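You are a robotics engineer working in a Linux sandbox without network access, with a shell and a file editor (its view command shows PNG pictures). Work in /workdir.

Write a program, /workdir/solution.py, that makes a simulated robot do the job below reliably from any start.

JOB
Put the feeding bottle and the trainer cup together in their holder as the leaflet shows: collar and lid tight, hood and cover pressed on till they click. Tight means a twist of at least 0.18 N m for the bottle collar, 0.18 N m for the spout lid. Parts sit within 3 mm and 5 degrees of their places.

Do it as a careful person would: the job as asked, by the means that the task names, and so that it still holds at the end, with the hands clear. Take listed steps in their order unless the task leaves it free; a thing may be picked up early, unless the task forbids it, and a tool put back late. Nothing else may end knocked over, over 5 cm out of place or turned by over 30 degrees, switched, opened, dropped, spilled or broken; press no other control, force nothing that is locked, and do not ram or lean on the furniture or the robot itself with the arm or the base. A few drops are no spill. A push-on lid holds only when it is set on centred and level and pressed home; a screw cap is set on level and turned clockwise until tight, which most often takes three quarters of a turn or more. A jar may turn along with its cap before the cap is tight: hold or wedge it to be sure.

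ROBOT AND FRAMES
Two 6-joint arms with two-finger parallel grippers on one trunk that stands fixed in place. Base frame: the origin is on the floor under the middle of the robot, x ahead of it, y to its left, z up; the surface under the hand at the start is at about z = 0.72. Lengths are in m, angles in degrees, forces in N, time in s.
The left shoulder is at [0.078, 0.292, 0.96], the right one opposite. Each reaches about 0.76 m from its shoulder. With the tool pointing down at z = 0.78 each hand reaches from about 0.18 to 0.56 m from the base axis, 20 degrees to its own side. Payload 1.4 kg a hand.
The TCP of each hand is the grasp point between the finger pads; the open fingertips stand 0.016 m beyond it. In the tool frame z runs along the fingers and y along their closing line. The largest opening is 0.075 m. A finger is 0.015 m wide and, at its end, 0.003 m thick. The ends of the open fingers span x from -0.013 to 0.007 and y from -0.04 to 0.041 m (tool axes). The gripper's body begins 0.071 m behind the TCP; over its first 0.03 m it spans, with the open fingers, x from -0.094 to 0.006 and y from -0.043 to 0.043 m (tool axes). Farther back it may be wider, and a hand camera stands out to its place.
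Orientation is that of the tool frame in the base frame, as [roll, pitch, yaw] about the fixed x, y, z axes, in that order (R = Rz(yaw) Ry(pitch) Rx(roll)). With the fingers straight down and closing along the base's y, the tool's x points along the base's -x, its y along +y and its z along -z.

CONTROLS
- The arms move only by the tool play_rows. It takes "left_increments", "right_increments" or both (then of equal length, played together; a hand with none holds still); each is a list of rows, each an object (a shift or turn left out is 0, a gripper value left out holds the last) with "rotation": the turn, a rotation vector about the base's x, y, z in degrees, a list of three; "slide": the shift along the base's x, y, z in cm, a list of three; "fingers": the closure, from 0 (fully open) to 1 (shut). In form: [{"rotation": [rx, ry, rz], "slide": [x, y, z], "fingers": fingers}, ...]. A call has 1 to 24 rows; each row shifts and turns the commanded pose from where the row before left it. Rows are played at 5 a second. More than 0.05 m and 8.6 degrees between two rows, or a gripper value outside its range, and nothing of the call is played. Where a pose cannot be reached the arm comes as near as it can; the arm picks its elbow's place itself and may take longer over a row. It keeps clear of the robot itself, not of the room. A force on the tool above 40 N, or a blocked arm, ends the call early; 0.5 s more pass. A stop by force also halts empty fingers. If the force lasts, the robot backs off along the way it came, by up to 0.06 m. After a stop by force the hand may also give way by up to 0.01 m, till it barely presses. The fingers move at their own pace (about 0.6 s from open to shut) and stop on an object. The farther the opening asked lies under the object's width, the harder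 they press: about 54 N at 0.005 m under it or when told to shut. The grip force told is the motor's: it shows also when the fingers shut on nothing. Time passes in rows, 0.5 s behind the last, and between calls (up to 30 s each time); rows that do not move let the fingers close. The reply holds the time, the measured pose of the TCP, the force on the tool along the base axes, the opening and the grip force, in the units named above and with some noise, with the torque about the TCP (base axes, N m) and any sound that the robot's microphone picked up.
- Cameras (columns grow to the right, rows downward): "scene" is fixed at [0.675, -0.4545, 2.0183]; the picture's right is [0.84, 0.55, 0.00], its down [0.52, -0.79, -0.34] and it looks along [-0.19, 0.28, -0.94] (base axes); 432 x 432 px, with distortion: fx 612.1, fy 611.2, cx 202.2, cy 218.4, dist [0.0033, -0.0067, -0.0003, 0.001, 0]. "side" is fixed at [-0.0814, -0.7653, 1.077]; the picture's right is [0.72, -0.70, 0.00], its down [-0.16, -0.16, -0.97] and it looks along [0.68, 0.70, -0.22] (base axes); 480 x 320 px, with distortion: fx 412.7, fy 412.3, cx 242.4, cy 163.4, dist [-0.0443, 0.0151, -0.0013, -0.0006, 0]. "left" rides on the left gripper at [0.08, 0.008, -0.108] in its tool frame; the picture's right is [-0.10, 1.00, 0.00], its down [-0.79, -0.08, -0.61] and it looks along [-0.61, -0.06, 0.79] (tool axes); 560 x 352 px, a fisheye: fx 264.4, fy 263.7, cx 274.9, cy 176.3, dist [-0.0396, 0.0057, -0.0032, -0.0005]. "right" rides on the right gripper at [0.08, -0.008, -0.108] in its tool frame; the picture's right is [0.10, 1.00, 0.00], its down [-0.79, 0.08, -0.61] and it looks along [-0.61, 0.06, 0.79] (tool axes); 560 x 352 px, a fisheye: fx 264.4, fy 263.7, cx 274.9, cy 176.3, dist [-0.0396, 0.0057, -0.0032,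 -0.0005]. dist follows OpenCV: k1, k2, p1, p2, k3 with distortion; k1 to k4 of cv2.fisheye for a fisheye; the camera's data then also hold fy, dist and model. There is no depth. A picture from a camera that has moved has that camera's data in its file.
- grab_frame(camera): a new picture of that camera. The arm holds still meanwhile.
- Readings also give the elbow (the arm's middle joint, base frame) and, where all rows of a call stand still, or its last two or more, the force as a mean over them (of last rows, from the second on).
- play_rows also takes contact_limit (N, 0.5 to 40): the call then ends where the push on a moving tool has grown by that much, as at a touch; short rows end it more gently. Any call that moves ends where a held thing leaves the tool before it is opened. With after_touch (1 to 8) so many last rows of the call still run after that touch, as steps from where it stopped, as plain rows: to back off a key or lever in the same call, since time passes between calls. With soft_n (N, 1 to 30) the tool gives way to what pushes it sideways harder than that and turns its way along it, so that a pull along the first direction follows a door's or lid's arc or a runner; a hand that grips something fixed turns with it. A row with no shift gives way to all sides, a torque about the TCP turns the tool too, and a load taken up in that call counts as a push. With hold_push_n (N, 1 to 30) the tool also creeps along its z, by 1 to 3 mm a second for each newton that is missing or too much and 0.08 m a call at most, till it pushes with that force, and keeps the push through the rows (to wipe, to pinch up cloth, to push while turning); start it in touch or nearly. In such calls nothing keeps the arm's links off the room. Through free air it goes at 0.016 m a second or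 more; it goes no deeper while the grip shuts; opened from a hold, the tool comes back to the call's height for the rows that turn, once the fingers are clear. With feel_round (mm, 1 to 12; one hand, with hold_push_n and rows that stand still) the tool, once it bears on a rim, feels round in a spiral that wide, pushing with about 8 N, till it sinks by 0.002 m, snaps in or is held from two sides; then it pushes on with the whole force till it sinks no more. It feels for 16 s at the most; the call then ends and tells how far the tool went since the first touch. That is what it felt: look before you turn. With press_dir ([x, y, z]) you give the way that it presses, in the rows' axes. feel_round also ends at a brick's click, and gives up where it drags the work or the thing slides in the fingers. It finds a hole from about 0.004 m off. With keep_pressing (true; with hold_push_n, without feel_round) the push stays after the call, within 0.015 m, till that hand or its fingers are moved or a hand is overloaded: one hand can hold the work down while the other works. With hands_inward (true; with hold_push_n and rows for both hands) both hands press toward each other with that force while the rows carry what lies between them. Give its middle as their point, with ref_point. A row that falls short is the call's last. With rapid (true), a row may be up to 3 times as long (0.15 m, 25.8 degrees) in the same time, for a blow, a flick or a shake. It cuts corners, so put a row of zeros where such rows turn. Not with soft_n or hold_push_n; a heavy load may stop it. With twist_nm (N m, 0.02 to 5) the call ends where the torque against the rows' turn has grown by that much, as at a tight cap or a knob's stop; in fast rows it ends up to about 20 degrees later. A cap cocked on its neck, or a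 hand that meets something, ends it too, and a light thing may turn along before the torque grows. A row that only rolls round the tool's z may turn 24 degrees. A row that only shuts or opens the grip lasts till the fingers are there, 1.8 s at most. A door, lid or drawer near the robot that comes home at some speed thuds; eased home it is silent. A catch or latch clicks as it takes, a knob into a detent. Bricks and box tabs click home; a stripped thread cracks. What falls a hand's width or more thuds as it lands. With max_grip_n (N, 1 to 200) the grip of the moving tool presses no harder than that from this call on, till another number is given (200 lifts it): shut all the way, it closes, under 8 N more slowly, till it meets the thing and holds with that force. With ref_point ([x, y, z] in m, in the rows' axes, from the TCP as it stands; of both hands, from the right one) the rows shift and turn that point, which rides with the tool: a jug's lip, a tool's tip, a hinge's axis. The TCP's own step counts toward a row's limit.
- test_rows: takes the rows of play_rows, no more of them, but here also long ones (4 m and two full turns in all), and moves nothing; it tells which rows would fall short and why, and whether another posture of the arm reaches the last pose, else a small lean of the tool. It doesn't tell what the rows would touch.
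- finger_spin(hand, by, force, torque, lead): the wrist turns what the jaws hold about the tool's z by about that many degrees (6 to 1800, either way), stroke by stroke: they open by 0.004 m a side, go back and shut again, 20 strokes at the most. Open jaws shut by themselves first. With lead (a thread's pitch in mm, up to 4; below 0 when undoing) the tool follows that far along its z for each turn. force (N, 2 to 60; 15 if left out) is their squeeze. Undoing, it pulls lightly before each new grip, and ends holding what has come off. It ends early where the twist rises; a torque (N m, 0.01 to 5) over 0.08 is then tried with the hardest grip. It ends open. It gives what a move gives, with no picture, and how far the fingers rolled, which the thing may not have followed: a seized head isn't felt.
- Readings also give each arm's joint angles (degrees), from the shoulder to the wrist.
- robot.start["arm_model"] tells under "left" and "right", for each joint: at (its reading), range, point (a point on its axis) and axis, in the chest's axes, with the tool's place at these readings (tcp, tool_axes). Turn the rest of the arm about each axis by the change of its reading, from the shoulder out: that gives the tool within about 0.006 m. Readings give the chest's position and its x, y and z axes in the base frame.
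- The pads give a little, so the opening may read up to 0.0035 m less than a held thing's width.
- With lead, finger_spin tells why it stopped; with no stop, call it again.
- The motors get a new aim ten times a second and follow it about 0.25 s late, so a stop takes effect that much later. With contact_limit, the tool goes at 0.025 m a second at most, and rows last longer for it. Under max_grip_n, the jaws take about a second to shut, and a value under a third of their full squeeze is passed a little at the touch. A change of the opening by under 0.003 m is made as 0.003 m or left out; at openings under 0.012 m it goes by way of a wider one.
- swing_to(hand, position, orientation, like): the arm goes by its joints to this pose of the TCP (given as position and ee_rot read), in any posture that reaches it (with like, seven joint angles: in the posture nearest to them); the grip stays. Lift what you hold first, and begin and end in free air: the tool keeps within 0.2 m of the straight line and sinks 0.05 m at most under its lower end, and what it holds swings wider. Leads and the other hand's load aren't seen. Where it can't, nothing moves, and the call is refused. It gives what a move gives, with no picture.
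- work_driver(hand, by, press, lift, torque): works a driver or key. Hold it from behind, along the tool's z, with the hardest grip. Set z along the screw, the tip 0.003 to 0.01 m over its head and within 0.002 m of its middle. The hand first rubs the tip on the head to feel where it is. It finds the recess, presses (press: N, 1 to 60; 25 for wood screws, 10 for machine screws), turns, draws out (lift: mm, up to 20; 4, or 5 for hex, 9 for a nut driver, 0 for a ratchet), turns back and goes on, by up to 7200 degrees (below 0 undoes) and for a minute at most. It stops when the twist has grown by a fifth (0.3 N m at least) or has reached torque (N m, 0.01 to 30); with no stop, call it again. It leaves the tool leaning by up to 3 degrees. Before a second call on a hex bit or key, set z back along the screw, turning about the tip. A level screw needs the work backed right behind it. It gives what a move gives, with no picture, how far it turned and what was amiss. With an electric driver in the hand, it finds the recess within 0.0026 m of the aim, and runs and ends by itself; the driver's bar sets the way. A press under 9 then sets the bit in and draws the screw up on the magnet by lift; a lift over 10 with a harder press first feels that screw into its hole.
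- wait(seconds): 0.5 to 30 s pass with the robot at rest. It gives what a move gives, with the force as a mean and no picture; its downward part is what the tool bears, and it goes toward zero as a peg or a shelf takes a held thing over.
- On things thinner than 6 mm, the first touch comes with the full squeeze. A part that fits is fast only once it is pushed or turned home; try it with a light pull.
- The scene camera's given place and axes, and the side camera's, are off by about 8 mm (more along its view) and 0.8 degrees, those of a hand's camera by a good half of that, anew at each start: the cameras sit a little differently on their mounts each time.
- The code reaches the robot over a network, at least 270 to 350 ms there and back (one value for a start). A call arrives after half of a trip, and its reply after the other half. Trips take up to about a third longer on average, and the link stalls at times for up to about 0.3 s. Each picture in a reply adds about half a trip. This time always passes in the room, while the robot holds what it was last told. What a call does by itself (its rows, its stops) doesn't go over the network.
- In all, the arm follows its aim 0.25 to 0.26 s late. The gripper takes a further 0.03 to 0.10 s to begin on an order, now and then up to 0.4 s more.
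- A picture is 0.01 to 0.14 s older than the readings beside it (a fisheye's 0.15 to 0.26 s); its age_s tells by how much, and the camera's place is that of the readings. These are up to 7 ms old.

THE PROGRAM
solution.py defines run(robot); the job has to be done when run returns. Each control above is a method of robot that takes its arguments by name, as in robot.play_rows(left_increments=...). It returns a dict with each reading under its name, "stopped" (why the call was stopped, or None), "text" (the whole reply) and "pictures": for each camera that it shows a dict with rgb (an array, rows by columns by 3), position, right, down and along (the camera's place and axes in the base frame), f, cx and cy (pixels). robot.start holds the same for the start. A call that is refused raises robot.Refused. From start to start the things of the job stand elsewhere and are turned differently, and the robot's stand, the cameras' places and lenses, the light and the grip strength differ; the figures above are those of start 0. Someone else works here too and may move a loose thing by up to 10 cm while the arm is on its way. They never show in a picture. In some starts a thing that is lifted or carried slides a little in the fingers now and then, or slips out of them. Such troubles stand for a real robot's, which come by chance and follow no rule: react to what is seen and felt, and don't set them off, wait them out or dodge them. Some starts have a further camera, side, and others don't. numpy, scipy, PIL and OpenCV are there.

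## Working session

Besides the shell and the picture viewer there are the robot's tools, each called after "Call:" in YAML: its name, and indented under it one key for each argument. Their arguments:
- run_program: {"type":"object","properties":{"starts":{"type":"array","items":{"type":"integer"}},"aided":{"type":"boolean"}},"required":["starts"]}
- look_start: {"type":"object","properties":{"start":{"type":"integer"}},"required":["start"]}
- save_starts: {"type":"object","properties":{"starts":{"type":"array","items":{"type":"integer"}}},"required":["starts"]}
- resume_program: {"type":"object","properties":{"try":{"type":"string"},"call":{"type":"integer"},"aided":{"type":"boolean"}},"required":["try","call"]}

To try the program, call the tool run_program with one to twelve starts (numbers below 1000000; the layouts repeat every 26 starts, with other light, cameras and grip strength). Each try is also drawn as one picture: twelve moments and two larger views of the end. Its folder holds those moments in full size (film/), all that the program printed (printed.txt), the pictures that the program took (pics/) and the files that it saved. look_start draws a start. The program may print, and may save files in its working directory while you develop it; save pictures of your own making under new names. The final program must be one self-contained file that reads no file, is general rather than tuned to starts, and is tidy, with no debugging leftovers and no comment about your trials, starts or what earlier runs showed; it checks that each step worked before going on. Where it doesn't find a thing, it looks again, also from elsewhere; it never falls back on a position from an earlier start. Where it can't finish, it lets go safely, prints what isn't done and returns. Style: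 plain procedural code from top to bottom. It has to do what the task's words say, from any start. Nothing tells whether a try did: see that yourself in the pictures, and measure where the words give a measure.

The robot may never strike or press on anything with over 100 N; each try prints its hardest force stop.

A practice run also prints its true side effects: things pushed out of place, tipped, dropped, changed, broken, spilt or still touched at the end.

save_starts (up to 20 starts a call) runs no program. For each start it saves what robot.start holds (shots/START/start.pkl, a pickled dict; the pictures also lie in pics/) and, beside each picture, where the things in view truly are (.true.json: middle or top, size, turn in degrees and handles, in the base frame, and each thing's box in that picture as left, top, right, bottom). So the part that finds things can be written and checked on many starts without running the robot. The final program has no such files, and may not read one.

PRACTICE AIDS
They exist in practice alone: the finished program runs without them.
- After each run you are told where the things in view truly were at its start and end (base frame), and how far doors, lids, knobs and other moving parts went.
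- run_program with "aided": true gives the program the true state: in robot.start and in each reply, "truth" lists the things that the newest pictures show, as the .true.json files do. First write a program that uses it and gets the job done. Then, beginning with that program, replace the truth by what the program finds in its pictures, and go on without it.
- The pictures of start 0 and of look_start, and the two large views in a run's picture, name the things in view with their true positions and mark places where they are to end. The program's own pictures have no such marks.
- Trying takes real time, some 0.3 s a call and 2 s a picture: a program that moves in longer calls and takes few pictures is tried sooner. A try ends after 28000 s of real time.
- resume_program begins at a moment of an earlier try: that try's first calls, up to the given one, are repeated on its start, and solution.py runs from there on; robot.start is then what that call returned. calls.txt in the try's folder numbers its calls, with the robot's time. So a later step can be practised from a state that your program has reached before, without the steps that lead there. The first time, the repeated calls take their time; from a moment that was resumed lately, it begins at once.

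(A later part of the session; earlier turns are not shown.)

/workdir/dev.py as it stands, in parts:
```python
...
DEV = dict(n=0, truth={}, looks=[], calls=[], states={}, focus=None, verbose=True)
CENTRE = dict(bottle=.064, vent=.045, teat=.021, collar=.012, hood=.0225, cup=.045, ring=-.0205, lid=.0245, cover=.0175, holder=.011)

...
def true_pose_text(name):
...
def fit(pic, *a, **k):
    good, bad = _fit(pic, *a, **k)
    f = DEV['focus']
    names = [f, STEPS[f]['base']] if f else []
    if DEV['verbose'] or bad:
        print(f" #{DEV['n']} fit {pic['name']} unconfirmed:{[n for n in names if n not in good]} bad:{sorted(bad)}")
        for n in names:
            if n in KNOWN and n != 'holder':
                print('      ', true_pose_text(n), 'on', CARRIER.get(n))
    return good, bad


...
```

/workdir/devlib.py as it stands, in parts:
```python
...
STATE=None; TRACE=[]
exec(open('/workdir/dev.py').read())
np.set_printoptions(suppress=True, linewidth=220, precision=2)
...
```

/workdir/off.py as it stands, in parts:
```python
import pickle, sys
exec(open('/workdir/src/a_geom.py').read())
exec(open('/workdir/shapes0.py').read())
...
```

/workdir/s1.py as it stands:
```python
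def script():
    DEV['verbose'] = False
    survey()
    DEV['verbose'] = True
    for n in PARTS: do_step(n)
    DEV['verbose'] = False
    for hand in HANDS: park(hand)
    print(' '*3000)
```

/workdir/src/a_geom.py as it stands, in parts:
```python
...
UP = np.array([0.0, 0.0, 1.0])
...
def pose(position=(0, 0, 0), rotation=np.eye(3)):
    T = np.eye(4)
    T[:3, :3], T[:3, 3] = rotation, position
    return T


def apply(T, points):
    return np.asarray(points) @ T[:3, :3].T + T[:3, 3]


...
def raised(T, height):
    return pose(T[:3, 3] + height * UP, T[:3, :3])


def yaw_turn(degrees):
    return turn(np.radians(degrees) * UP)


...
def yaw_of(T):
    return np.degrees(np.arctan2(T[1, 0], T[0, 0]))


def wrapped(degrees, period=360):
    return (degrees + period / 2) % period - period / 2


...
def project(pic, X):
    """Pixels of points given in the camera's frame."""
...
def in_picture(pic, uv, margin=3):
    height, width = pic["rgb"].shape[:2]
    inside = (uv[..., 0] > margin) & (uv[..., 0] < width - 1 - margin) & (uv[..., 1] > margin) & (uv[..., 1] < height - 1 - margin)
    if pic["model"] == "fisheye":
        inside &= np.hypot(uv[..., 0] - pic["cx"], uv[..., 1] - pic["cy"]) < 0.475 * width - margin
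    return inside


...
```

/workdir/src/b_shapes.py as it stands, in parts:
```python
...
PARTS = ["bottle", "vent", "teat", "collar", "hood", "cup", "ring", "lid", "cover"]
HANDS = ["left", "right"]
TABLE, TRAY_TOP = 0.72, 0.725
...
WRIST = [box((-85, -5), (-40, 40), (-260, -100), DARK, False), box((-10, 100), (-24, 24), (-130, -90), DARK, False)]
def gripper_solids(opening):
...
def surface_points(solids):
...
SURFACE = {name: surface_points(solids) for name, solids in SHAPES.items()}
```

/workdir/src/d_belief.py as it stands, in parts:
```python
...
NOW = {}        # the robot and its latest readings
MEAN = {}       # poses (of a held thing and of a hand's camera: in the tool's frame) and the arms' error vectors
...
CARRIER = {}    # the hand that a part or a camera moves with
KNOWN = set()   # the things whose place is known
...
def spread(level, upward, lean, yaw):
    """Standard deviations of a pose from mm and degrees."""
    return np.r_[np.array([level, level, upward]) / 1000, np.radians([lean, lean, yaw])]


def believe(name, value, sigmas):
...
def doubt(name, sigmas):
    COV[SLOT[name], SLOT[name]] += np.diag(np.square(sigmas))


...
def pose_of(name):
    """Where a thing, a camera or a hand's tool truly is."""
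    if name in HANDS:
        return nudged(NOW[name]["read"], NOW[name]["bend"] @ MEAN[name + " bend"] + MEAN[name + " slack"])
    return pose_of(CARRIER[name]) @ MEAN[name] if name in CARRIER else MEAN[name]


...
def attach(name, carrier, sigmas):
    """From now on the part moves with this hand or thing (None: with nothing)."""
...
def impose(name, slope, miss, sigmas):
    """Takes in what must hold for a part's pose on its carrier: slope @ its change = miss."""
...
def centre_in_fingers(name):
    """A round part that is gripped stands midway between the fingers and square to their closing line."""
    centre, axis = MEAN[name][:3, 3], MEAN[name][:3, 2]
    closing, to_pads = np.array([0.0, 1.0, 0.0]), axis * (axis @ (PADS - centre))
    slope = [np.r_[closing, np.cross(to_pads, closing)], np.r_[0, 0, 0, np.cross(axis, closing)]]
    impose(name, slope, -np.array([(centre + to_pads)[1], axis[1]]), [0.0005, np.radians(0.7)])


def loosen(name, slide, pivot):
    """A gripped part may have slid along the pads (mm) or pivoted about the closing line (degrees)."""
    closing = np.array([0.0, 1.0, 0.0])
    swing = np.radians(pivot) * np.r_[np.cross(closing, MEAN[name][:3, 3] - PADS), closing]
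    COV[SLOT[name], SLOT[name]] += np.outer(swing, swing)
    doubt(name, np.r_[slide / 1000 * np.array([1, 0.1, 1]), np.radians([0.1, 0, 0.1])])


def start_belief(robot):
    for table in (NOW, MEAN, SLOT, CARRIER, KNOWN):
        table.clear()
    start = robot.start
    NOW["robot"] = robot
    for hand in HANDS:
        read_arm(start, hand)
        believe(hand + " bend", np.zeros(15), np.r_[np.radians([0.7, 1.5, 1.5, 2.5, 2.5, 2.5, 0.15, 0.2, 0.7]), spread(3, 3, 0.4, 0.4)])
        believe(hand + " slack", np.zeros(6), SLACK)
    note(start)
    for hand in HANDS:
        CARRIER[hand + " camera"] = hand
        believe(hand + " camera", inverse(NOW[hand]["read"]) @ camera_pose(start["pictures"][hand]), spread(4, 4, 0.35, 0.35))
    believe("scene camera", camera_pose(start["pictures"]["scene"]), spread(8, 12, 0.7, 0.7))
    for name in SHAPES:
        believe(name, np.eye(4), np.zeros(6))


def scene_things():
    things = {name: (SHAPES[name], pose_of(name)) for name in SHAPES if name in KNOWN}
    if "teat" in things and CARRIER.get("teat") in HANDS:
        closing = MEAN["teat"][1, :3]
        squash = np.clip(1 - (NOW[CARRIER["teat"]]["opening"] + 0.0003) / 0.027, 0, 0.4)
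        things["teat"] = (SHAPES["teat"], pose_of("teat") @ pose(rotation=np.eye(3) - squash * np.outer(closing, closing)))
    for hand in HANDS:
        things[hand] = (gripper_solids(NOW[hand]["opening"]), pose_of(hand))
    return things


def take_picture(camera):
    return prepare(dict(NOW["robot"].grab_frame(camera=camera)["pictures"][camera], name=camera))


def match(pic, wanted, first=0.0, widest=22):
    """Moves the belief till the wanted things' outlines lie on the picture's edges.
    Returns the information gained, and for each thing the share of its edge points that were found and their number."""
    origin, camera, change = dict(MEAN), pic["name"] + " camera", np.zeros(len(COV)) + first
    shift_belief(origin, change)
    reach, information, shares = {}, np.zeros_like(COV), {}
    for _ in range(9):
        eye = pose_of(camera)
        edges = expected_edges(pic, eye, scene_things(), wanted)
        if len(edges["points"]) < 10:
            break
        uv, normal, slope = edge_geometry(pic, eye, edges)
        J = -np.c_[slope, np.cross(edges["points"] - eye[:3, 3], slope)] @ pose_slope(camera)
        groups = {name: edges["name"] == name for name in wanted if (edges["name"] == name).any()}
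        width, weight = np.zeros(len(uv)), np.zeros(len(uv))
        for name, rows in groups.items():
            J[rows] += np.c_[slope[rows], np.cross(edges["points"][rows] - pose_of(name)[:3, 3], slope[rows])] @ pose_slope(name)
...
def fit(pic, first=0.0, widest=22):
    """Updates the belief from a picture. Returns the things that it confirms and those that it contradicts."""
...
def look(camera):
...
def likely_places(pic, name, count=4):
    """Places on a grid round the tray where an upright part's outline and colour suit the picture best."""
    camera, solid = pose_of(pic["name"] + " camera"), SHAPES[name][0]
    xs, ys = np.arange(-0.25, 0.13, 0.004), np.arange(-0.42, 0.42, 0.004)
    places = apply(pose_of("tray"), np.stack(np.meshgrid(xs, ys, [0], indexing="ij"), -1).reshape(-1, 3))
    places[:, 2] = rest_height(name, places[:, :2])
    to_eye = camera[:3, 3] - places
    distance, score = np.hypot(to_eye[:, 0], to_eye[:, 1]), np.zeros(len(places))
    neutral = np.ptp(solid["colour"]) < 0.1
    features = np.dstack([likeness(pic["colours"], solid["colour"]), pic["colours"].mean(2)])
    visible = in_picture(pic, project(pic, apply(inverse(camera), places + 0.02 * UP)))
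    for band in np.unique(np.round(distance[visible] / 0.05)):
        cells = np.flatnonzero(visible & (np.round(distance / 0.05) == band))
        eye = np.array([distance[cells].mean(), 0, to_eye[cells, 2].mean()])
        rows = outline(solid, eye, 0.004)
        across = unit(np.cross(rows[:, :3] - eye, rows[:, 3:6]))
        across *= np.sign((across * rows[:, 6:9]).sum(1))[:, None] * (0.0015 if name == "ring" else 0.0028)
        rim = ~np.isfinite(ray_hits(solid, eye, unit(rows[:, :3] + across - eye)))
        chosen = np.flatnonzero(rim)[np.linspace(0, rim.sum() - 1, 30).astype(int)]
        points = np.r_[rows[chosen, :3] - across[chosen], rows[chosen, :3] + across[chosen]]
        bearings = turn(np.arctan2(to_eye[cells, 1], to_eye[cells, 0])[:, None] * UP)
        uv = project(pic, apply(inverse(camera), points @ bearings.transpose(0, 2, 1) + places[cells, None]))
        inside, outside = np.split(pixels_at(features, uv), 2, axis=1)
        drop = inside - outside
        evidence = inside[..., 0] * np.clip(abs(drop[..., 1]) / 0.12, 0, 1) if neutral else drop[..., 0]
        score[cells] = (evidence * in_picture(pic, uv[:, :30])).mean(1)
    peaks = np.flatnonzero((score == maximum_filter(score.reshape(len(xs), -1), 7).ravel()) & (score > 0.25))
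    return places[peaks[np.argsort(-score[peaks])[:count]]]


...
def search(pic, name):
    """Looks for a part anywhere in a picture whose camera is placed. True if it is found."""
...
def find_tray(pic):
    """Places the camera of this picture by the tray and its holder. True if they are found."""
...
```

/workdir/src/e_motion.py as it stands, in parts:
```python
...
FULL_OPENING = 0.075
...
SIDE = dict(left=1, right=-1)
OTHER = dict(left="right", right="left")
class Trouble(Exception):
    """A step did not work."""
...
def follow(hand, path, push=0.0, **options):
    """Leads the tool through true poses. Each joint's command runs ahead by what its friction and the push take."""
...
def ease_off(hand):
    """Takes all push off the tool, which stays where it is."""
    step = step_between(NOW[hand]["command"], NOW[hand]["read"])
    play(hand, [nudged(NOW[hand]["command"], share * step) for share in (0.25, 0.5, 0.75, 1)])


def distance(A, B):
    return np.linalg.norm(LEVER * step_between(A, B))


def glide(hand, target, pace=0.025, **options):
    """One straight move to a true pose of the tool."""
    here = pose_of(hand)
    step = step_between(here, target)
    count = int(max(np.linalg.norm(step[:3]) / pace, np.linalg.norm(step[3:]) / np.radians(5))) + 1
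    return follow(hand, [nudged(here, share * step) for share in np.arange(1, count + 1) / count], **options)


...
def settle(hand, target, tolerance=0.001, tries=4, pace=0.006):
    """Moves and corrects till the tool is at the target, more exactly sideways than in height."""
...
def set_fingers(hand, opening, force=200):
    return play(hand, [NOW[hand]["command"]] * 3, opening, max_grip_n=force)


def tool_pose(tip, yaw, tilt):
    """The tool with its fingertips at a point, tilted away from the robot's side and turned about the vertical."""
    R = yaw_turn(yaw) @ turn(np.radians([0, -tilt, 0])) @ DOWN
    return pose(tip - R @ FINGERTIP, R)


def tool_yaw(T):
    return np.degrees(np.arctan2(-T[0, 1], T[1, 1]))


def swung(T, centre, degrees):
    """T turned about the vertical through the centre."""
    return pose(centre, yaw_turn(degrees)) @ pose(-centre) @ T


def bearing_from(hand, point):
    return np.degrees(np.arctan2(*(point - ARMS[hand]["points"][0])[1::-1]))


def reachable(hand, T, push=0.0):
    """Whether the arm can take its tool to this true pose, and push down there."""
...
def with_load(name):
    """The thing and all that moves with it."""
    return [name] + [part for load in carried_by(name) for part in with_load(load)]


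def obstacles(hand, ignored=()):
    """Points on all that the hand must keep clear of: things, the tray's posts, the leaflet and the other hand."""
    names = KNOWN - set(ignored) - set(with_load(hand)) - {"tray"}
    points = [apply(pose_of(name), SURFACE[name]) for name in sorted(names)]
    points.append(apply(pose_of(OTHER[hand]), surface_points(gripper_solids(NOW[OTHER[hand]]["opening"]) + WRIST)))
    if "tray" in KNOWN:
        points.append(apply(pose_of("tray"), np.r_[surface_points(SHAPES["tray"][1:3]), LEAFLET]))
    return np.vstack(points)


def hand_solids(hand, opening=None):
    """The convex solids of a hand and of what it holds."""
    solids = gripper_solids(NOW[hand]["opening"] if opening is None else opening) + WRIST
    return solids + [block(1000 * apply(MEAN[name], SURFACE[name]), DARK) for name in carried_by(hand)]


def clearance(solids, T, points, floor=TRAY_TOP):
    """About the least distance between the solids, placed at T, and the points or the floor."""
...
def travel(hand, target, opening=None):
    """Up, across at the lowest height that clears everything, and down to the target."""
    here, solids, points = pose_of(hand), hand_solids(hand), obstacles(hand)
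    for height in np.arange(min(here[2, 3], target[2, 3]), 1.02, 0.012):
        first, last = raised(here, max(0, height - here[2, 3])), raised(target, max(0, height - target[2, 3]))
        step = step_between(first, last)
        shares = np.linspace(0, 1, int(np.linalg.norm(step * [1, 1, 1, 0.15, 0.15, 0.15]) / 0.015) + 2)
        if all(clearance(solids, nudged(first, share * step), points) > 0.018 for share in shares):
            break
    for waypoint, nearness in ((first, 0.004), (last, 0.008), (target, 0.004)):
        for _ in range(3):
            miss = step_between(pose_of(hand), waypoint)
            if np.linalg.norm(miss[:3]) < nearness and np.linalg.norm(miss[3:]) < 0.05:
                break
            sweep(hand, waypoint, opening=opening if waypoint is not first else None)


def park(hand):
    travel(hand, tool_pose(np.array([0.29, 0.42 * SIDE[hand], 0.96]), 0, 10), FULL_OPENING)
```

```bash
cd /workdir; awk '/do_step vent/,/screw_tight/' runs/017_start0/printed.txt | grep -v "^  #" | grep -v "fit left unconfirmed:\[\] bad:\[\]" | cut -c1-110 | awk 'NR%1==0' | grep -v "^       bottle" | head -70; echo ......; awk '/screw_tight/,/do_step cup/' runs/017_start0/printed.txt | grep -E "twists|range|==|collar true|hood true" | cut -c1-110;  awk '/press_home/,/release hood/' runs/017_start0/printed.txt | cut -c1-250
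```

```text
== #53 do_step vent
vent left 38 -45.0 15.0
== #53 pick vent left 38 -45.0
       vent true[102.  30.   0.] yaw-90.0 tilt0 err[0.3 0.1 0.3] lean0.9 on None
       vent true[102.  30.   0.] yaw-90.0 tilt0 err[0.1 0.3 0.3] lean0.9 on None
       vent true[102.  30.   0.] yaw-90.0 tilt0 err[-0.1  0.1  0.3] lean0.9 on None
       vent true[102.  30.   1.] yaw-90.0 tilt0 err[ 0.  -1.2 -1. ] lean0.5 on left
       vent true[101.  30.  42.] yaw-90.0 tilt0 err[ 0.9 -0.5 -0.9] lean1.4 on left
== #69 set_down vent left 15.007595269883453
       vent true[ -1.  53. 146.] yaw-75.0 tilt1 err[ 1.5 -0.4 -1.3] lean0.1 on left
       vent true[ -2.  53. 143.] yaw-75.0 tilt1 err[ 2.  -0.4 -1.3] lean0.2 on left
       vent true[ -1.  53. 140.] yaw-75.0 tilt1 err[ 1.6 -0.4 -0.9] lean0.5 on left
       vent true[-4. 55. 77.] yaw-75.0 tilt2 err[ 2.1 -1.1 -1.6] lean0.1 on left
       vent true[-1. 56. 67.] yaw-74.0 tilt2 err[ 3.  -1.6 -1.8] lean0.4 on left
       vent true[-3. 57. 61.] yaw-74.0 tilt3 err[ 2.5 -2.3 -1.3] lean0.3 on left
       vent true[-1. 54. 56.] yaw-75.0 tilt2 err[ 2.9 -1.6 -1.3] lean0.1 on left
== #92 release vent left
       vent true[ 0. 53. 55.] yaw-75.0 tilt0 err[-0.5  0.5  0.4] lean1.0 on bottle
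       vent true[ 0. 53. 55.] yaw-75.0 tilt0 err[-0.4  0.3  0.4] lean1.0 on bottle
== #97 do_step teat
teat left 22 0.0 -30.0
== #98 pick teat left 22 0.0
       teat true[-20. 145.   0.] yaw-90.0 tilt0 err[ 0.7  0.  -0.2] lean0.4 on None
       vent true[ 0. 53. 55.] yaw-75.0 tilt0 err[-0.2  0.1  0.1] lean1.0 on bottle
 #105 fit left unconfirmed:['vent'] bad:[]
       teat true[-20. 145.   0.] yaw-90.0 tilt0 err[ 0.7 -0.  -0.3] lean0.3 on None
       vent true[ 0. 53. 55.] yaw-75.0 tilt0 err[-0.1 -0.  -0. ] lean1.0 on bottle
 #107 fit left unconfirmed:['vent'] bad:[]
       teat true[-20. 145.   0.] yaw-90.0 tilt0 err[ 0.8 -0.  -0.4] lean0.2 on None
       vent true[ 0. 53. 55.] yaw-75.0 tilt0 err[-0.1  0.  -0.1] lean1.0 on bottle
 #109 fit left unconfirmed:['vent'] bad:[]
       teat true[-20. 144.   0.] yaw-90.0 tilt0 err[-0.2 -0.1 -0.2] lean0.3 on left
       vent true[ 0. 53. 55.] yaw-75.0 tilt0 err[-0.1 -0.1 -0.1] lean1.0 on bottle
 #111 fit left unconfirmed:['vent'] bad:[]
       teat true[-20. 144.  19.] yaw-90.0 tilt0 err[-1.5 -0.  -0.7] lean0.6 on left
       vent true[ 0. 53. 55.] yaw-75.0 tilt0 err[-0.3 -0.3 -0.1] lean1.0 on bottle
== #111 set_down teat left -29.999920442388735
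       teat true[  2.  52. 156.] yaw-120.0 tilt1 err[-2.3  1.6  0.4] lean0.8 on left
       vent true[ 0. 53. 55.] yaw-75.0 tilt0 err[-0.1 -0.2 -0.1] lean1.0 on bottle
       teat true[  2.  51. 154.] yaw-120.0 tilt1 err[-2.   1.9  0.5] lean0.1 on left
       vent true[ 0. 53. 55.] yaw-75.0 tilt0 err[ 0.  -0.2 -0.1] lean1.1 on bottle
       teat true[  1.  52. 148.] yaw-120.0 tilt1 err[-1.8  1.6  0.4] lean0.0 on left
       vent true[ 0. 53. 55.] yaw-75.0 tilt0 err[ 0.2 -0.3 -0. ] lean1.1 on bottle
       teat true[  2.  51. 143.] yaw-120.0 tilt5 err[-2.5  2.2  0.4] lean0.9 on left
       vent true[ 0. 52. 55.] yaw-75.0 tilt0 err[ 0.4  0.5 -0. ] lean1.1 on bottle
       teat true[  3.  50. 136.] yaw-120.0 tilt1 err[-2.8  2.5 -0.3] lean0.3 on left
       vent true[ 1. 51. 56.] yaw-74.0 tilt1 err[ 0.  1. -1.] lean1.0 on bottle
== #126 release teat left
       teat true[  1.  52. 136.] yaw-120.0 tilt0 err[-2.4  1.8 -0.2] lean1.2 on vent
       vent true[ 0. 52. 55.] yaw-74.0 tilt0 err[-0.2  1.   0. ] lean1.0 on bottle
 #131 fit left unconfirmed:['vent'] bad:[]
       teat true[  1.  52. 136.] yaw-120.0 tilt0 err[-2.   1.6 -0.1] lean0.8 on vent
       vent true[ 0. 52. 55.] yaw-74.0 tilt0 err[-0.2  1.   0. ] lean1.0 on bottle
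== #131 do_step collar
collar left 22 -15.0 -15.0
== #131 pick collar left 22 -15.0
       collar true[-20. 228.   0.] yaw-90.0 tilt0 err[ 0.1 -0.1  0.2] lean0.6 on None
       collar true[-20. 228.   0.] yaw-90.0 tilt0 err[ 0.1 -0.   0.2] lean0.6 on None
       collar true[-20. 228.   0.] yaw-90.0 tilt0 err[0.1 0.  0.1] lean0.6 on None
       collar true[-20. 229.   0.] yaw-90.0 tilt0 err[ 0.6  0.2 -0.1] lean0.5 on left
       collar true[-18. 229.  20.] yaw-90.0 tilt0 err[-0.6  0.2  0.2] lean0.8 on left
== #145 set_down collar left -15.001097590127994
       collar true[  2.  50. 190.] yaw-105.0 tilt1 err[-1.2  1.6  0.3] lean0.1 on left
       collar true[  0.  51. 183.] yaw-105.0 tilt1 err[-0.5  1.4  0.7] lean0.2 on left
       collar true[  1.  51. 178.] yaw-105.0 tilt1 err[-1.3  1.3  0.6] lean0.1 on left
       collar true[  0.  52. 149.] yaw-105.0 tilt1 err[-0.9  0.9  0. ] lean0.2 on left
       collar true[  0.  52. 137.] yaw-105.0 tilt1 err[-0.5  0.4 -0.3] lean0.0 on left
       collar true[ -1.  52. 130.] yaw-105.0 tilt1 err[-0.2  0.7  0.7] lean0.3 on left
       collar true[  1.  51. 127.] yaw-105.0 tilt1 err[-0.3  0.9  0.8] lean0.2 on left
== #167 screw_tight collar left 22
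......
== #167 screw_tight collar left 22
range -104.97077355860881 30.029226441391188
twists []
       collar true[  0.  53. 126.] yaw180.0 tilt0 err[0.6 0.6 0.4] lean0.8 on bottle
       collar true[  0.  53. 126.] yaw180.0 tilt0 err[-0.  0. -0.] lean0.7 on bottle
twists [0.  0.1 0. ]
       collar true[  1.  51. 125.] yaw45.0 tilt0 err[0.  1.4 0.2] lean0.9 on bottle
       collar true[  1.  51. 125.] yaw45.0 tilt0 err[-0.5  1.1  0. ] lean0.6 on bottle
twists [0.1 0.1 0.1]
       collar true[  1.  52. 124.] yaw-90.0 tilt0 err[ 0.4 -0.1  0.3] lean0.9 on bottle
       collar true[  1.  52. 124.] yaw-90.0 tilt0 err[-0.2 -0.3  0. ] lean0.6 on bottle
twists [0.1 0.  0. ]
       collar true[  1.  52. 123.] yaw136.0 tilt0 err[ 0.1 -0.1  0.1] lean0.9 on bottle
       collar true[  1.  52. 123.] yaw136.0 tilt0 err[-0.4 -0.3 -0.1] lean0.7 on bottle
twists [0.  0.  0.1]
       collar true[  2.  52. 122.] yaw2.0 tilt0 err[-0.5  0.3  0.8] lean0.9 on bottle
       collar true[  2.  52. 122.] yaw2.0 tilt0 err[-1.   0.   0.4] lean0.5 on bottle
twists [0.1 0.3 0.4]
       collar true[  1.  53. 122.] yaw-131.0 tilt0 err[-0.3  0.4  0.4] lean0.8 on bottle
       collar true[  1.  53. 122.] yaw-131.0 tilt0 err[-0.7  0.2  0.4] lean0.6 on bottle
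twists [0.4 0.4 0.5]
       collar true[  1.  53. 122.] yaw96.0 tilt0 err[1.1 0.6 0.9] lean0.9 on bottle
       collar true[  1.  53. 122.] yaw96.0 tilt0 err[0.9 0.5 0.9] lean0.8 on bottle
== #252 do_step hood
== #252 pick hood left 22 -15.0
       hood true[ 81.  234.   -0.5] yaw-90.0 tilt0 err[-0.2 -0.3  0.6] lean0.6 on None
       collar true[  1.  53. 122.] yaw96.0 tilt0 err[0.7 0.4 0.9] lean0.8 on bottle
       hood true[ 81.  234.   -0.5] yaw-90.0 tilt0 err[-0.4 -0.   0.6] lean0.5 on None
       collar true[  1.  53. 122.] yaw96.0 tilt0 err[0.7 0.4 1. ] lean0.8 on bottle
       hood true[ 81.  234.   -0.5] yaw-90.0 tilt0 err[-0.4  0.   0.6] lean0.5 on None
       collar true[  1.  53. 122.] yaw96.0 tilt0 err[0.6 0.4 1. ] lean0.8 on bottle
       hood true[ 81.  233.    0.5] yaw-90.0 tilt0 err[-0.1  1.  -0.7] lean1.3 on left
       collar true[  1.  53. 122.] yaw96.0 tilt0 err[0.6 0.4 1. ] lean0.8 on bottle
       hood true[ 78.  234.   15.5] yaw-90.0 tilt1 err[-0.3  0.8 -0.5] lean1.5 on left
       collar true[  1.  53. 122.] yaw96.0 tilt0 err[0.6 0.4 1. ] lean0.8 on bottle
== #269 set_down hood left -15.000294211137865
       hood true[  0.   52.  190.5] yaw-105.0 tilt3 err[0.1 0.3 0.3] lean0.3 on left
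       collar true[  1.  53. 122.] yaw96.0 tilt0 err[0.1 0.5 0.9] lean0.8 on bottle
       hood true[  1.   51.  189.5] yaw-105.0 tilt3 err[ 0.5  0.3 -0.2] lean0.6 on left
       collar true[  1.  53. 122.] yaw96.0 tilt0 err[0.  0.6 0.9] lean0.8 on bottle
       hood true[ -1.   53.  182.5] yaw-105.0 tilt3 err[0.9 0.2 0.1] lean0.1 on left
       collar true[  1.  53. 122.] yaw96.0 tilt0 err[0.  0.6 0.9] lean0.8 on bottle
       hood true[  0.   53.  164.5] yaw-105.0 tilt4 err[-0.6  0.9  0.4] lean0.9 on left
       collar true[  1.  53. 122.] yaw96.0 tilt0 err[0.  0.6 0.8] lean0.9 on bottle
       hood true[  2.   52.  153.5] yaw-105.0 tilt3 err[-1.   0.6  0.2] lean0.4 on left
       collar true[  1.  53. 122.] yaw96.0 tilt0 err[0.2 0.4 0.9] lean0.9 on bottle
       hood true[  1.   51.  145.5] yaw-105.0 tilt3 err[-0.4  1.6  0.1] lean0.8 on left
       collar true[  1.  53. 122.] yaw96.0 tilt0 err[0.4 0.3 0.9] lean0.8 on bottle
       hood true[  4.   50.  142.5] yaw-105.0 tilt1 err[-0.8  1.7  0.8] lean0.5 on left
       collar true[  3.  51. 122.] yaw95.0 tilt1 err[-1.1  1.7  0.9] lean0.8 on bottle
== #294 press_home hood left
== #300 release hood left
       hood true[  1.   52.  140.5] yaw-105.0 tilt0 err[ 0.   0.4 -0.7] lean0.5 on collar
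       collar true[  1.  52. 122.] yaw96.0 tilt0 err[ 1.3 -0.4  1. ] lean0.8 on bottle
       hood true[  1.   52.  140.5] yaw-105.0 tilt0 err[-0.   0.7 -0.4] lean0.5 on collar
       collar true[  1.  52. 122.] yaw96.0 tilt0 err[ 1.3 -0.3  1.1] lean0.7 on bottle
== #305 do_step cup
== #294 press_home hood left
  #295 t466 l 3x cmd[ -9.2   5.8 -18.9] rot[ 2.2  3.3 -0. ] mv[-0.6  0.6 -1.3] F[-3.2  1.3  4.1] Tz-0.01 op45.6 g15   
  #296 t467 l 3x cmd[-15.1   8.9 -29. ] rot[ 3.4  5.  -0.1] mv[-1.5  0.2 -1.6] F[-5.   2.6 10.9] Tz0.00 op45.6 g16   
  #297 t469 l 3x cmd[-10.    8.  -11.4] rot[ 1.5  2.2 -0.2] mv[-1.4  1.  -0.6] F[ 2.4 -2.  17.9] Tz-0.01 op45.6 g16   
  #298 t470 l 3x cmd[-14.3   8.6 -18.6] rot[ 2.2  3.9 -0. ] mv[-1.4  0.5 -1.9] F[-0.5  0.3 21.5] Tz0.02 op45.6 g15   
  #299 t472 l 3x cmd[-10.2   7.1 -16.1] rot[ 2.1  3.1 -0.1] mv[-1.7  1.5 -4.3] F[-0.5 -0.7 25.4] Tz0.03 op45.6 g15   {'heard': 'snap'}
  #300 t473 l 3x cmd[-11.5   6.9  -9.7] rot[ 1.6  2.8 -0.1] mv[-1.9  0.5 -9.3] F[ 0.9 -0.8 26.7] Tz-0.02 op45.9 g17   
== #300 release hood left
```

```bash
cd /workdir
python3 - <<'EOF'
p='src/e_motion.py'; s=open(p).read()
s=s.replace('''    for height in np.arange(min(here[2, 3], target[2, 3]), 1.02, 0.012):''','''    lowest = min(here[2, 3], target[2, 3]) if KNOWN >= set(PARTS) else TRAY_TOP + 0.17
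    for height in np.arange(lowest, 1.02, 0.012):''')
a=s.index('def park(')
s=s[:a]+'''def park(hand):
    """Takes the hand out of the way, to where its camera watches the holder from the side."""
    middle = pose_of("holder")[1, 3] if "holder" in KNOWN else 0.07 * SIDE[hand]
    target = tool_pose(np.array([0.33, middle + 0.35 * SIDE[hand], 0.94]), -42 * SIDE[hand], 22)
    if distance(pose_of(hand), target) > 0.025:
        travel(hand, target, FULL_OPENING)
'''
open(p,'w').write(s)
p='src/d_belief.py'; s=open(p).read()
s=s.replace('''def scene_things():''','''def scene_things(camera):''')
s=s.replace('''(gripper_solids(NOW[hand]["opening"]), pose_of(hand))''','''(gripper_solids(NOW[hand]["opening"]) + (WRIST if hand != camera else []), pose_of(hand))''')
s=s.replace("scene_things(), wanted","scene_things(pic[\"name\"]), wanted")
s=s.replace('''    visible = in_picture(pic, project(pic, apply(inverse(camera), places + 0.02 * UP)))''','''    visible = in_picture(pic, project(pic, apply(inverse(camera), places + 0.02 * UP))) & (distance < 0.35)''')
open(p,'w').write(s)
p='devlib.py'; s=open(p).read()
s=s.replace("scene_things()","scene_things(pic['name'])"); open(p,'w').write(s)
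EOF
cat > src/f_job.py <<'EOF'


# ---------------------------------------------------------------- looking round

SEARCH_ORDER = ["cup", "ring", "lid", "cover", "vent", "hood", "teat", "bottle", "collar"]
VIEWS = [(-0.09, 0.11, 0), (-0.06, 0.17, -25), (-0.1, 0.04, 0), (-0.03, 0.28, -50), (-0.16, 0.22, 0)]


def loose_parts():
    return {name for name in PARTS if name in KNOWN and name not in CARRIER}


def inspect(hand, view):
    """Looks over one side of the tray, forgets the parts that are gone from their places and searches for all unknown ones."""
    x, y, yaw = view
    park(OTHER[hand])
    tray = pose_of("tray")
    travel(hand, tool_pose(apply(tray, (x, y * SIDE[hand], 0.21)), yaw_of(tray) + yaw * SIDE[hand], 15), FULL_OPENING)
    pic = take_picture(hand)
    if not NOW[hand].get("placed"):
        NOW[hand]["placed"] = find_tray(pic)
    if NOW[hand]["placed"]:
        KNOWN.difference_update(name for name in fit(pic)[1] & loose_parts() if level_distance(pose_of(name), pose_of(hand + " camera")) < 0.33)
        for name in SEARCH_ORDER:
            if name not in KNOWN:
                search(pic, name)
        fit(pic)


def survey():
    """Finds tray, holder and parts, and with them how far each hand is from its readings."""
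    for hand in HANDS:
        park(hand)
    find_tray(take_picture("scene"))
    for hand in HANDS:
        for number, view in enumerate(VIEWS):
            if number < 2 or not NOW[hand]["placed"]:
                inspect(hand, view)
        if not NOW[hand]["placed"]:
            raise Trouble(f"the {hand} hand's camera does not find the tray")


def locate(name):
    """Looks from one place after another till the part is found."""
    hands = sorted(HANDS, key=lambda hand: -SIDE[hand] * (pose_of(name)[1, 3] - pose_of("tray")[1, 3]))
    for hand, view in [(hand, view) for views in (VIEWS[:2], VIEWS[2:]) for hand in hands for view in views]:
        if name not in KNOWN:
            inspect(hand, view)
    return name in KNOWN


# ---------------------------------------------------------------- taking a part to its seat

# For each part: what it goes on and where it comes to rest there; how far above that seat it is clear of everything (entry)
# and where it has to be well centred (catch); the height of the fingertips on it, its width there and the grip force;
# and how far it sinks when it is screwed or snapped on.
STEPS = dict(
    bottle=dict(base="holder", seat=(0, 0.052, 0.005), entry=0.018, catch=0.018, tips=0.082, width=0.052, force=25),
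    vent=dict(base="bottle", seat=(0, 0, 0.0495), entry=0.079, catch=0.011, tips=0.0835, width=0.017, force=20),
    teat=dict(base="vent", seat=(0, 0, 0.0806), entry=0.009, catch=0.009, tips=0.0055, width=0.027, force=4),
    collar=dict(base="bottle", seat=(0, 0, 0.1215), entry=0.050, catch=0.011, tips=0.005, width=0.049, force=25, screw=0.0048),
    hood=dict(base="collar", seat=(0, 0, 0.0204), entry=0.035, catch=0.005, tips=0.007, width=0.0476, force=18, snap=0.002),
    cup=dict(base="holder", seat=(0, -0.052, 0.005), entry=0.018, catch=0.018, tips=0.048, width=0.056, force=25),
    ring=dict(base="cup", seat=(0, 0, 0.069), entry=0.066, catch=0.021, tips=-0.004, width=0.0566, force=20),
    lid=dict(base="cup", seat=(0, 0, 0.078), entry=0.012, catch=0.012, tips=0.008, width=0.056, force=25, screw=0.004),
    cover=dict(base="lid", seat=(0, 0, 0.0242), entry=0.025, catch=0.006, tips=0.007, width=0.0546, force=18, snap=0.002),
)
TIGHT_PUSH, SNAP_PUSH = 26, 42


def seat_of(name, yaw=0.0):
    """The pose in which the part comes to rest."""
    return pose(apply(pose_of(STEPS[name]["base"]), STEPS[name]["seat"]), yaw_turn(yaw))


def grasp_at(name, T, yaw, tilt):
    return tool_pose(apply(T, (0, 0, STEPS[name]["tips"])), yaw, tilt)


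def opening_for(name):
    return min(FULL_OPENING, STEPS[name]["width"] + 0.02)


def grasp_costs(name, hand, T, tilt, lift, points, push=0):
    """For each yaw at which the hand can hold the part at T, and lift it, how awkward or cramped that is."""
    costs, solids, bearing = {}, hand_solids(hand, opening_for(name)), bearing_from(hand, T[:3, 3])
    for yaw in np.round(bearing / 15) * 15 + np.arange(-75, 76, 15):
        grasp = grasp_at(name, T, yaw, tilt)
        if reachable(hand, grasp, push) and reachable(hand, raised(grasp, lift)):
            room = clearance(solids, grasp, points, -1)
            if room > 0.002 and clearance(solids[6:], grasp, points) > 0.008:
                costs[yaw] = abs(wrapped(yaw - bearing)) / 40 + 150 * max(0, 0.02 - room)
    return costs


def jar_of(name):
    return name if STEPS[name]["base"] == "holder" else jar_of(STEPS[name]["base"])


def plan_grasp(name):
    """Chooses hand, tilt, the tool's yaw at the part and how far it turns on the way to the seat."""
    part, seat, step, options = pose_of(name), seat_of(name), STEPS[name], []
    top = seat[2, 3] + step["entry"] + 0.03
    push = TIGHT_PUSH + 6 if "screw" in step else SNAP_PUSH if "snap" in step else 0
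    for hand in HANDS:
        here, there = obstacles(hand, [name, OTHER[hand]]), obstacles(hand, with_load(jar_of(name)) + [name, OTHER[hand]])
        across = 5 * max(0, -SIDE[hand] * (part[1, 3] - pose_of("holder")[1, 3]))
        for tilt in (22, 30, 38, 46):
            picks = grasp_costs(name, hand, part, tilt, max(0.05, top - part[2, 3]), here)
            if name == "ring":
                picks = {yaw: cost + 1 - abs(wrapped(yaw + 90 - yaw_of(part), 180)) / 90
                         for yaw, cost in picks.items() if abs(wrapped(yaw + 90 - yaw_of(part), 180)) > 44}
            places = grasp_costs(name, hand, seat, tilt, top - seat[2, 3], there, push) if picks else {}
            cost = across + (tilt - 22) / 10 + (0.4 * max(0, 8 - len(places)) if "screw" in step else 0)
            options += [(cost + picks[yaw] + places[end], hand, tilt, yaw, end - yaw) for yaw in picks for end in places]
    if not options:
        raise Trouble(f"no hand can take the {name} to its place")
    return min(options)[1:]


def height_of(name):
    return SURFACE[name][:, 2].max()


def look_twice(hand):
    """Looks with the hand's own camera and, from the side, with the other one."""
    (near, missed), (side, _) = look(hand), look(OTHER[hand])
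    return near | side, missed - side


def grip(name, hand, force):
    """Shuts the fingers on the part, which moves with the hand from now on."""
    set_fingers(hand, 0, force)
    attach(name, hand, np.r_[0.0006, 0.003, 0.0004, np.radians([2, 1, 1])])
    centre_in_fingers(name)


def pick(name, hand, tilt, yaw):
    step = STEPS[name]
    above = height_of(name) - step["tips"] + 0.02
    travel(hand, raised(grasp_at(name, pose_of(name), yaw, tilt), above), opening_for(name))
    set_fingers(hand, opening_for(name))
    for heights in ((above, 0.008), (0,), ()):
        if name not in look(hand)[0]:
            KNOWN.discard(name)
            raise Trouble(f"the {name} is not where it was")
        for height in heights:
            settle(hand, raised(grasp_at(name, pose_of(name), yaw, tilt), height), min(0.0025, 0.001 + height / 5))
    grip(name, hand, step["force"])
    look(hand)
    glide(hand, raised(pose_of(hand), 0.045 if name == "vent" else 0.02), 0.008)
    look(hand)


def holding_pose(name, yaw, height):
    """Where the tool is when the part in it stands this high over its seat."""
    return raised(seat_of(name, yaw), height) @ inverse(MEAN[name])


def set_down(name, hand, yaw):
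    step = STEPS[name]
    travel(hand, holding_pose(name, yaw, step["entry"] + 0.014))
    loosen(name, 2, 3)
    look_twice(hand)
    if step["entry"] > step["catch"]:
        settle(hand, holding_pose(name, yaw, step["entry"] + 0.005), 0.002)
        settle(hand, holding_pose(name, yaw, step["catch"] + 0.014), 0.002)
        look_twice(hand)
    settle(hand, holding_pose(name, yaw, step["catch"] + 0.007), 0.0012)
    look_twice(hand)
    settle(hand, holding_pose(name, yaw, step["catch"] + 0.003), 0.0007, 5)
    look(hand)
    glide(hand, holding_pose(name, yaw, 0.005 if name == "ring" else -0.002), 0.002)
    loosen(name, 1, 2)
    look_twice(hand)


def rest_on_base(name, sigmas):
    """The part is let go: it moves with its base from now on and is expected on its seat."""
    step = STEPS[name]
    attach(name, step["base"], spread(2, 6, 4, 1))
    seat = np.subtract(step["seat"], step.get("snap", 0) * UP)
    impose(name, np.eye(6)[:5], np.r_[seat - MEAN[name][:3, 3], np.cross(MEAN[name][:3, 2], UP)[:2]], sigmas[:5])


def back_off(name, hand):
    glide(hand, raised(pose_of(hand), height_of(name) - STEPS[name]["tips"] + 0.012), 0.01)


def release(name, hand):
    ease_off(hand)
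    set_fingers(hand, opening_for(name))
    rest_on_base(name, spread(2, 0.5, 0.3, 0) if STEPS[name]["base"] == "holder" else spread(1, 2, 1.5, 0))
    doubt(jar_of(name), spread(0.7, 0, 0, 0))
    back_off(name, hand)
    look_twice(hand)


# ---------------------------------------------------------------- screwing and pressing

def turning_range(name, hand, tilt):
    """The yaws between which the hand can turn the cap and push on it, round its present one."""
    cap, points = pose_of(name), obstacles(hand, with_load(jar_of(name)))
    bearing, ends = bearing_from(hand, cap[:3, 3]), []
    for way in (-5, 5):
        yaw = tool_yaw(pose_of(hand))
        while abs(yaw + way - bearing) < 70:
            grasp = grasp_at(name, cap, yaw + way, tilt)
            if not reachable(hand, grasp, TIGHT_PUSH + 6) or clearance(gripper_solids(opening_for(name)) + WRIST, grasp, points) < 0.012:
                break
            yaw += way
        ends.append(yaw)
    return ends


def open_on_cap(name, hand):
    """Lets go of a cap that is on its neck, and looks where it and its jar are now."""
    ease_off(hand)
    set_fingers(hand, opening_for(name))
    doubt("holder", spread(0.5, 0, 0, 0.5))
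    doubt(jar_of(name), spread(1.5, 0, 0, 0))
    attach(name, STEPS[name]["base"], spread(3, 2, 3, 0))
    impose(name, np.eye(6)[[0, 1, 3, 4]], np.r_[-MEAN[name][:2, 3], np.cross(MEAN[name][:3, 2], UP)[:2]], spread(0.6, 0, 0.7, 0)[[0, 1, 3, 4]])
    if name == "lid":
        doubt("ring", spread(0.3, 0.3, 0.3, 40))
    return look(hand)


def regrip(name, hand, tilt, yaw):
    """Swings the open fingers round the cap to this yaw and grips it again."""
    cap, start = pose_of(name), tool_yaw(pose_of(hand))
    follow(hand, [grasp_at(name, cap, between, tilt) for between in np.linspace(start, yaw, int(abs(yaw - start) / 6) + 2)[1:]])
    look(hand)
    settle(hand, grasp_at(name, pose_of(name), yaw, tilt), 0.001)
    grip(name, hand, 200)


def screw_tight(name, hand, tilt):
    """Turns the cap stroke by stroke. At each stroke's end a firm push wedges the jar in its socket and the twist is read."""
    low, high = turning_range(name, hand, tilt)
    print('range', low, high)
    for stroke in range(12):
        T, centre, room = pose_of(hand), pose_of(name)[:3, 3], tool_yaw(pose_of(hand)) - low
        free = room - 36 if stroke else room
        follow(hand, [swung(T, centre, -a) for a in np.linspace(0, free, int(abs(free) / 6) + 2)], 4)
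        twists = []
        if stroke:
            follow(hand, [swung(T, centre, -free)] * 4, np.linspace(10, TIGHT_PUSH, 4))
            for first in (0, 12, 24):
                reply = follow(hand, [swung(T, centre, -free - first - a) for a in (3, 6, 9, 12)], TIGHT_PUSH)
                twists.append(reply[hand + "_torque"][2])
        print('twists', twists)
        open_on_cap(name, hand)
        if stroke and min(twists[1:]) > 0.28:
            return
        regrip(name, hand, tilt, high)
    raise Trouble(f"the {name} does not get tight")


def align_handles(hand, tilt):
    """Turns the closed cup in its socket till the handles lie along the holder."""
    low, high = turning_range("lid", hand, tilt)
    for _ in range(4):
        off = wrapped(yaw_of(pose_of("ring")) - yaw_of(pose_of("holder")) - 90, 180)
        print('handles off', off)
        if abs(off) < 2.5:
            return
        by = -np.clip(off, low - high, high - low)
        regrip("lid", hand, tilt, (low + high - by) / 2)
        T, centre = pose_of(hand), pose_of("lid")[:3, 3]
        follow(hand, [swung(T, centre, a) for a in np.linspace(0, by, int(abs(by) / 5) + 2)])
        open_on_cap("lid", hand)


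def press_home(name, hand):
    set_fingers(hand, 0, 30)
    T, pushes = pose_of(hand), np.arange(0, SNAP_PUSH + 1, 6)
    for before, push in zip(pushes, pushes[1:]):
        reply = follow(hand, [T] * 3, np.linspace(before, push, 4)[1:])
        if "snap" in reply.get("heard", ""):
            return True
    return False


def do_step(name):
    if not locate(name):
        raise Trouble(f"the {name} is not to be found")
    hand, tilt, yaw, change = plan_grasp(name)
    print(name, hand, tilt, yaw, change)
    park(OTHER[hand])
    final_yaw = yaw_of(pose_of(name)) + change
    pick(name, hand, tilt, yaw)
    set_down(name, hand, final_yaw)
    if "screw" in STEPS[name]:
        screw_tight(name, hand, tilt)
        if name == "lid":
            align_handles(hand, tilt)
        back_off(name, hand)
        look_twice(hand)
    else:
        if "snap" in STEPS[name]:
            press_home(name, hand)
        release(name, hand)


def fit_part(name):
    for attempt in range(3):
        try:
            return do_step(name)
        except Trouble as trouble:
            print("TROUBLE", trouble)
            if "not where" not in str(trouble):
                raise


def run(robot):
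    start_belief(robot)
    survey()
    for name in PARTS:
        fit_part(name)
    for hand in HANDS:
        park(hand)
EOF
python3 - <<'EOF'
p='/workdir/src/a_geom.py'; s=open(p).read()
s=s.replace('''def yaw_turn(''','''def level_distance(A, B):
    return np.linalg.norm(A[:2, 3] - B[:2, 3])


def yaw_turn(''')
open(p,'w').write(s)
p='/workdir/src/e_motion.py'; s=open(p).read()
s=s.replace('''    points.append(apply(pose_of(OTHER[hand]), surface_points(gripper_solids(NOW[OTHER[hand]]["opening"]) + WRIST)))
''','''    if OTHER[hand] not in ignored:
        points.append(apply(pose_of(OTHER[hand]), surface_points(gripper_solids(NOW[OTHER[hand]]["opening"]) + WRIST)))
''')
open(p,'w').write(s)
p='/workdir/src/d_belief.py'; s=open(p).read()
s=s.replace('''        believe(name, np.eye(4), np.zeros(6))''','''        believe(name, pose((0.48, 0, TRAY_TOP)), np.zeros(6))''')
open(p,'w').write(s)
p='/workdir/dev.py'; s=open(p).read()
s=s.replace('''        print(f" #{DEV['n']} fit {pic['name']} unconfirmed:{[n for n in names if n not in good]} bad:{sorted(bad)}")
        for n in names:
            if n in KNOWN and n != 'holder':
                print('      ', true_pose_text(n), 'on', CARRIER.get(n))''','''        print(f" #{DEV['n']} fit {pic['name'][0]}", *[('' if n in good else '?') + true_pose_text(n) + ' |' for n in names if n in KNOWN and n != 'holder'], f'BAD {sorted(bad)}' if bad else '')''')
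s=s.replace("hood=.0225","hood=.0228")
open(p,'w').write(s)
EOF
sed -i 's/do_step(n)/fit_part(n)/' s1.py; echo "survey locate do_step pick set_down release screw_tight press_home align_handles" > trace.txt; python3 build.py dev s1.py
```

```text
(no output)
```

Call:
run_program:
  starts: [0,7]
  aided: true

```text
start 0: the program ran to its end; ended at 934 s after 604 calls; force stops 0; side effects: none; picture: runs/018_start0/film.png
truly, at the start (base frame, m): feeding bottle middle [0.534, 0.118, 0.789], turned -90.0 degrees; vent tube middle [0.554, 0.0, 0.77], turned -90.0 degrees; bottle teat middle [0.432, 0.115, 0.746], turned -90.0 degrees; trainer cup middle [0.538, -0.165, 0.77], turned -90.0 degrees; handle ring middle [0.522, -0.258, 0.759], turned 0.0 degrees; bottle collar middle [0.432, 0.198, 0.737], turned -90.0 degrees; bottle hood middle [0.534, 0.202, 0.747], turned -90.0 degrees; spout lid middle [0.432, -0.178, 0.749], turned -90.0 degrees; spout cover middle [0.414, -0.265, 0.742], turned -90.0 degrees; twin holder middle [0.452, -0.03, 0.736], turned -90.0 degrees; drying tray middle [0.482, -0.03, 0.752], turned -90.0 degrees; screwdriver middle [0.618, 0.401, 0.733], turned 42.0 degrees; leaflet middle [0.72, -0.25, 0.853], turned -89.0 degrees
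truly, at the end (base frame, m): feeding bottle middle [0.457, 0.021, 0.794], turned 18.0 degrees; vent tube middle [0.457, 0.021, 0.825], turned 2.0 degrees; bottle teat middle [0.567, -0.057, 0.746], turned -92.0 degrees; trainer cup middle [0.455, -0.082, 0.775], turned 156.0 degrees; handle ring middle [0.455, -0.082, 0.777], turned -90.0 degrees; bottle collar middle [0.457, 0.021, 0.856], turned -175.0 degrees; bottle hood middle [0.457, 0.021, 0.886], turned -104.0 degrees; spout lid middle [0.455, -0.082, 0.826], turned -52.0 degrees; spout cover middle [0.455, -0.082, 0.841], turned -60.0 degrees; screwdriver middle [0.58, -0.519, 0.731], turned 84.0 degrees; left teal door pivot pin middle [0.554, 0.497, 0.733], slid to -0.0 (shut 0.0, open 0.008); screwdriver middle [0.618, 0.401, 0.733], turned 42.0 degrees; left teal door handle screw middle [0.548, 0.532, 0.754], turned to -0.0 degrees (shut 0.0, open 720.0); leaflet middle [0.72, -0.25, 0.853], turned -89.0 degrees; drying tray middle [0.483, -0.03, 0.752], turned -90.0 degrees; twin holder middle [0.455, -0.031, 0.736], turned -91.0 degrees
truly, parts that move: right teal door handle screw turns from 0 (shut) to 720 (open) degrees: 0 at the start, 0 to 0 on the way, 0 at the end; left teal door pivot pin slides from 0 (shut) to 8 (open) mm: -0 at the start, -0 to -0 on the way, -0 at the end; left pink door pivot pin slides from 0 (shut) to 8 (open) mm: -0 at the start, -0 to -0 on the way, -0 at the end; left orange cabinet door turns from 0 (shut) to 150 (open) degrees: 0 at the start, 0 to 0 on the way, 0 at the end; loose left panel upper front barb slides from 0 (shut) to 4 (open) mm: -0 at the start, -0 to -0 on the way, -0 at the end; loose right panel upper rear barb slides from 0 (shut) to 4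 (open) mm: -0 at the start, -0 to -0 on the way, -0 at the end; right orange cabinet door turns from 0 (shut) to 150 (open) degrees: 0 at the start, 0 to 0 on the way, 0 at the end; left orange door handle screw turns from 0 (shut) to 720 (open) degrees: 0 at the start, 0 to 0 on the way, 0 at the end

start 7: the program ran to its end; ended at 944 s after 589 calls; force stops 0; side effects: none; picture: runs/018_start7/film.png
truly, at the start (base frame, m): feeding bottle middle [0.584, 0.168, 0.789], turned -90.0 degrees; vent tube middle [0.604, 0.05, 0.77], turned -90.0 degrees; bottle teat middle [0.482, 0.165, 0.746], turned -90.0 degrees; trainer cup middle [0.588, -0.115, 0.77], turned -90.0 degrees; handle ring middle [0.572, -0.208, 0.759], turned 0.0 degrees; bottle collar middle [0.482, 0.248, 0.737], turned -90.0 degrees; bottle hood middle [0.584, 0.252, 0.747], turned -90.0 degrees; spout lid middle [0.482, -0.128, 0.749], turned -90.0 degrees; spout cover middle [0.464, -0.215, 0.742], turned -90.0 degrees; twin holder middle [0.502, 0.02, 0.736], turned -90.0 degrees; drying tray middle [0.532, 0.02, 0.752], turned -90.0 degrees; screwdriver middle [0.63, -0.469, 0.731], turned 84.0 degrees; screwdriver middle [0.668, 0.451, 0.733], turned 42.0 degrees; cabinet top panel middle [0.284, -0.815, 0.74], turned -94.0 degrees
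truly, at the end (base frame, m): feeding bottle middle [0.506, 0.071, 0.794], turned 16.0 degrees; vent tube middle [0.604, 0.05, 0.77], turned -96.0 degrees; bottle teat middle [0.506, 0.071, 0.879], turned -2.0 degrees; trainer cup middle [0.504, -0.032, 0.775], turned 167.0 degrees; handle ring middle [0.504, -0.032, 0.777], turned -91.0 degrees; bottle collar middle [0.506, 0.071, 0.856], turned -166.0 degrees; bottle hood middle [0.506, 0.071, 0.886], turned -120.0 degrees; spout lid middle [0.504, -0.032, 0.826], turned -24.0 degrees; spout cover middle [0.504, -0.032, 0.841], turned -60.0 degrees; right pink door handle screw middle [0.491, 0.683, 0.884], turned to 0.0 degrees (shut 0.0, open 720.0); screwdriver middle [0.63, -0.469, 0.731], turned 84.0 degrees; left teal door pivot pin middle [0.604, 0.547, 0.733], slid to -0.0 (shut 0.0, open 0.008); left teal door handle screw middle [0.598, 0.582, 0.754], turned to -0.0 degrees (shut 0.0, open 720.0); screwdriver middle [0.668, 0.451, 0.733], turned 42.0 degrees
truly, parts that move: right pink door handle screw turns from 0 (shut) to 720 (open) degrees: 0 at the start, 0 to 0 on the way, 0 at the end; left teal door pivot pin slides from 0 (shut) to 8 (open) mm: -0 at the start, -0 to -0 on the way, -0 at the end; left teal door handle screw turns from 0 (shut) to 720 (open) degrees: -0 at the start, -0 to -0 on the way, -0 at the end; left pink door pivot pin slides from 0 (shut) to 8 (open) mm: -0 at the start, -0 to -0 on the way, -0 at the end; left orange cabinet door turns from 0 (shut) to 150 (open) degrees: 0 at the start, 0 to 0 on the way, 0 at the end; loose left panel upper front barb slides from 0 (shut) to 4 (open) mm: -0 at the start, -0 to -0 on the way, -0 at the end; left orange door handle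 screw turns from 0 (shut) to 720 (open) degrees: 0 at the start, 0 to 0 on the way, 0 at the end; right orange cabinet door turns from 0 (shut) to 150 (open) degrees: 0 at the start, 0 to 0 on the way, 0 at the end
```

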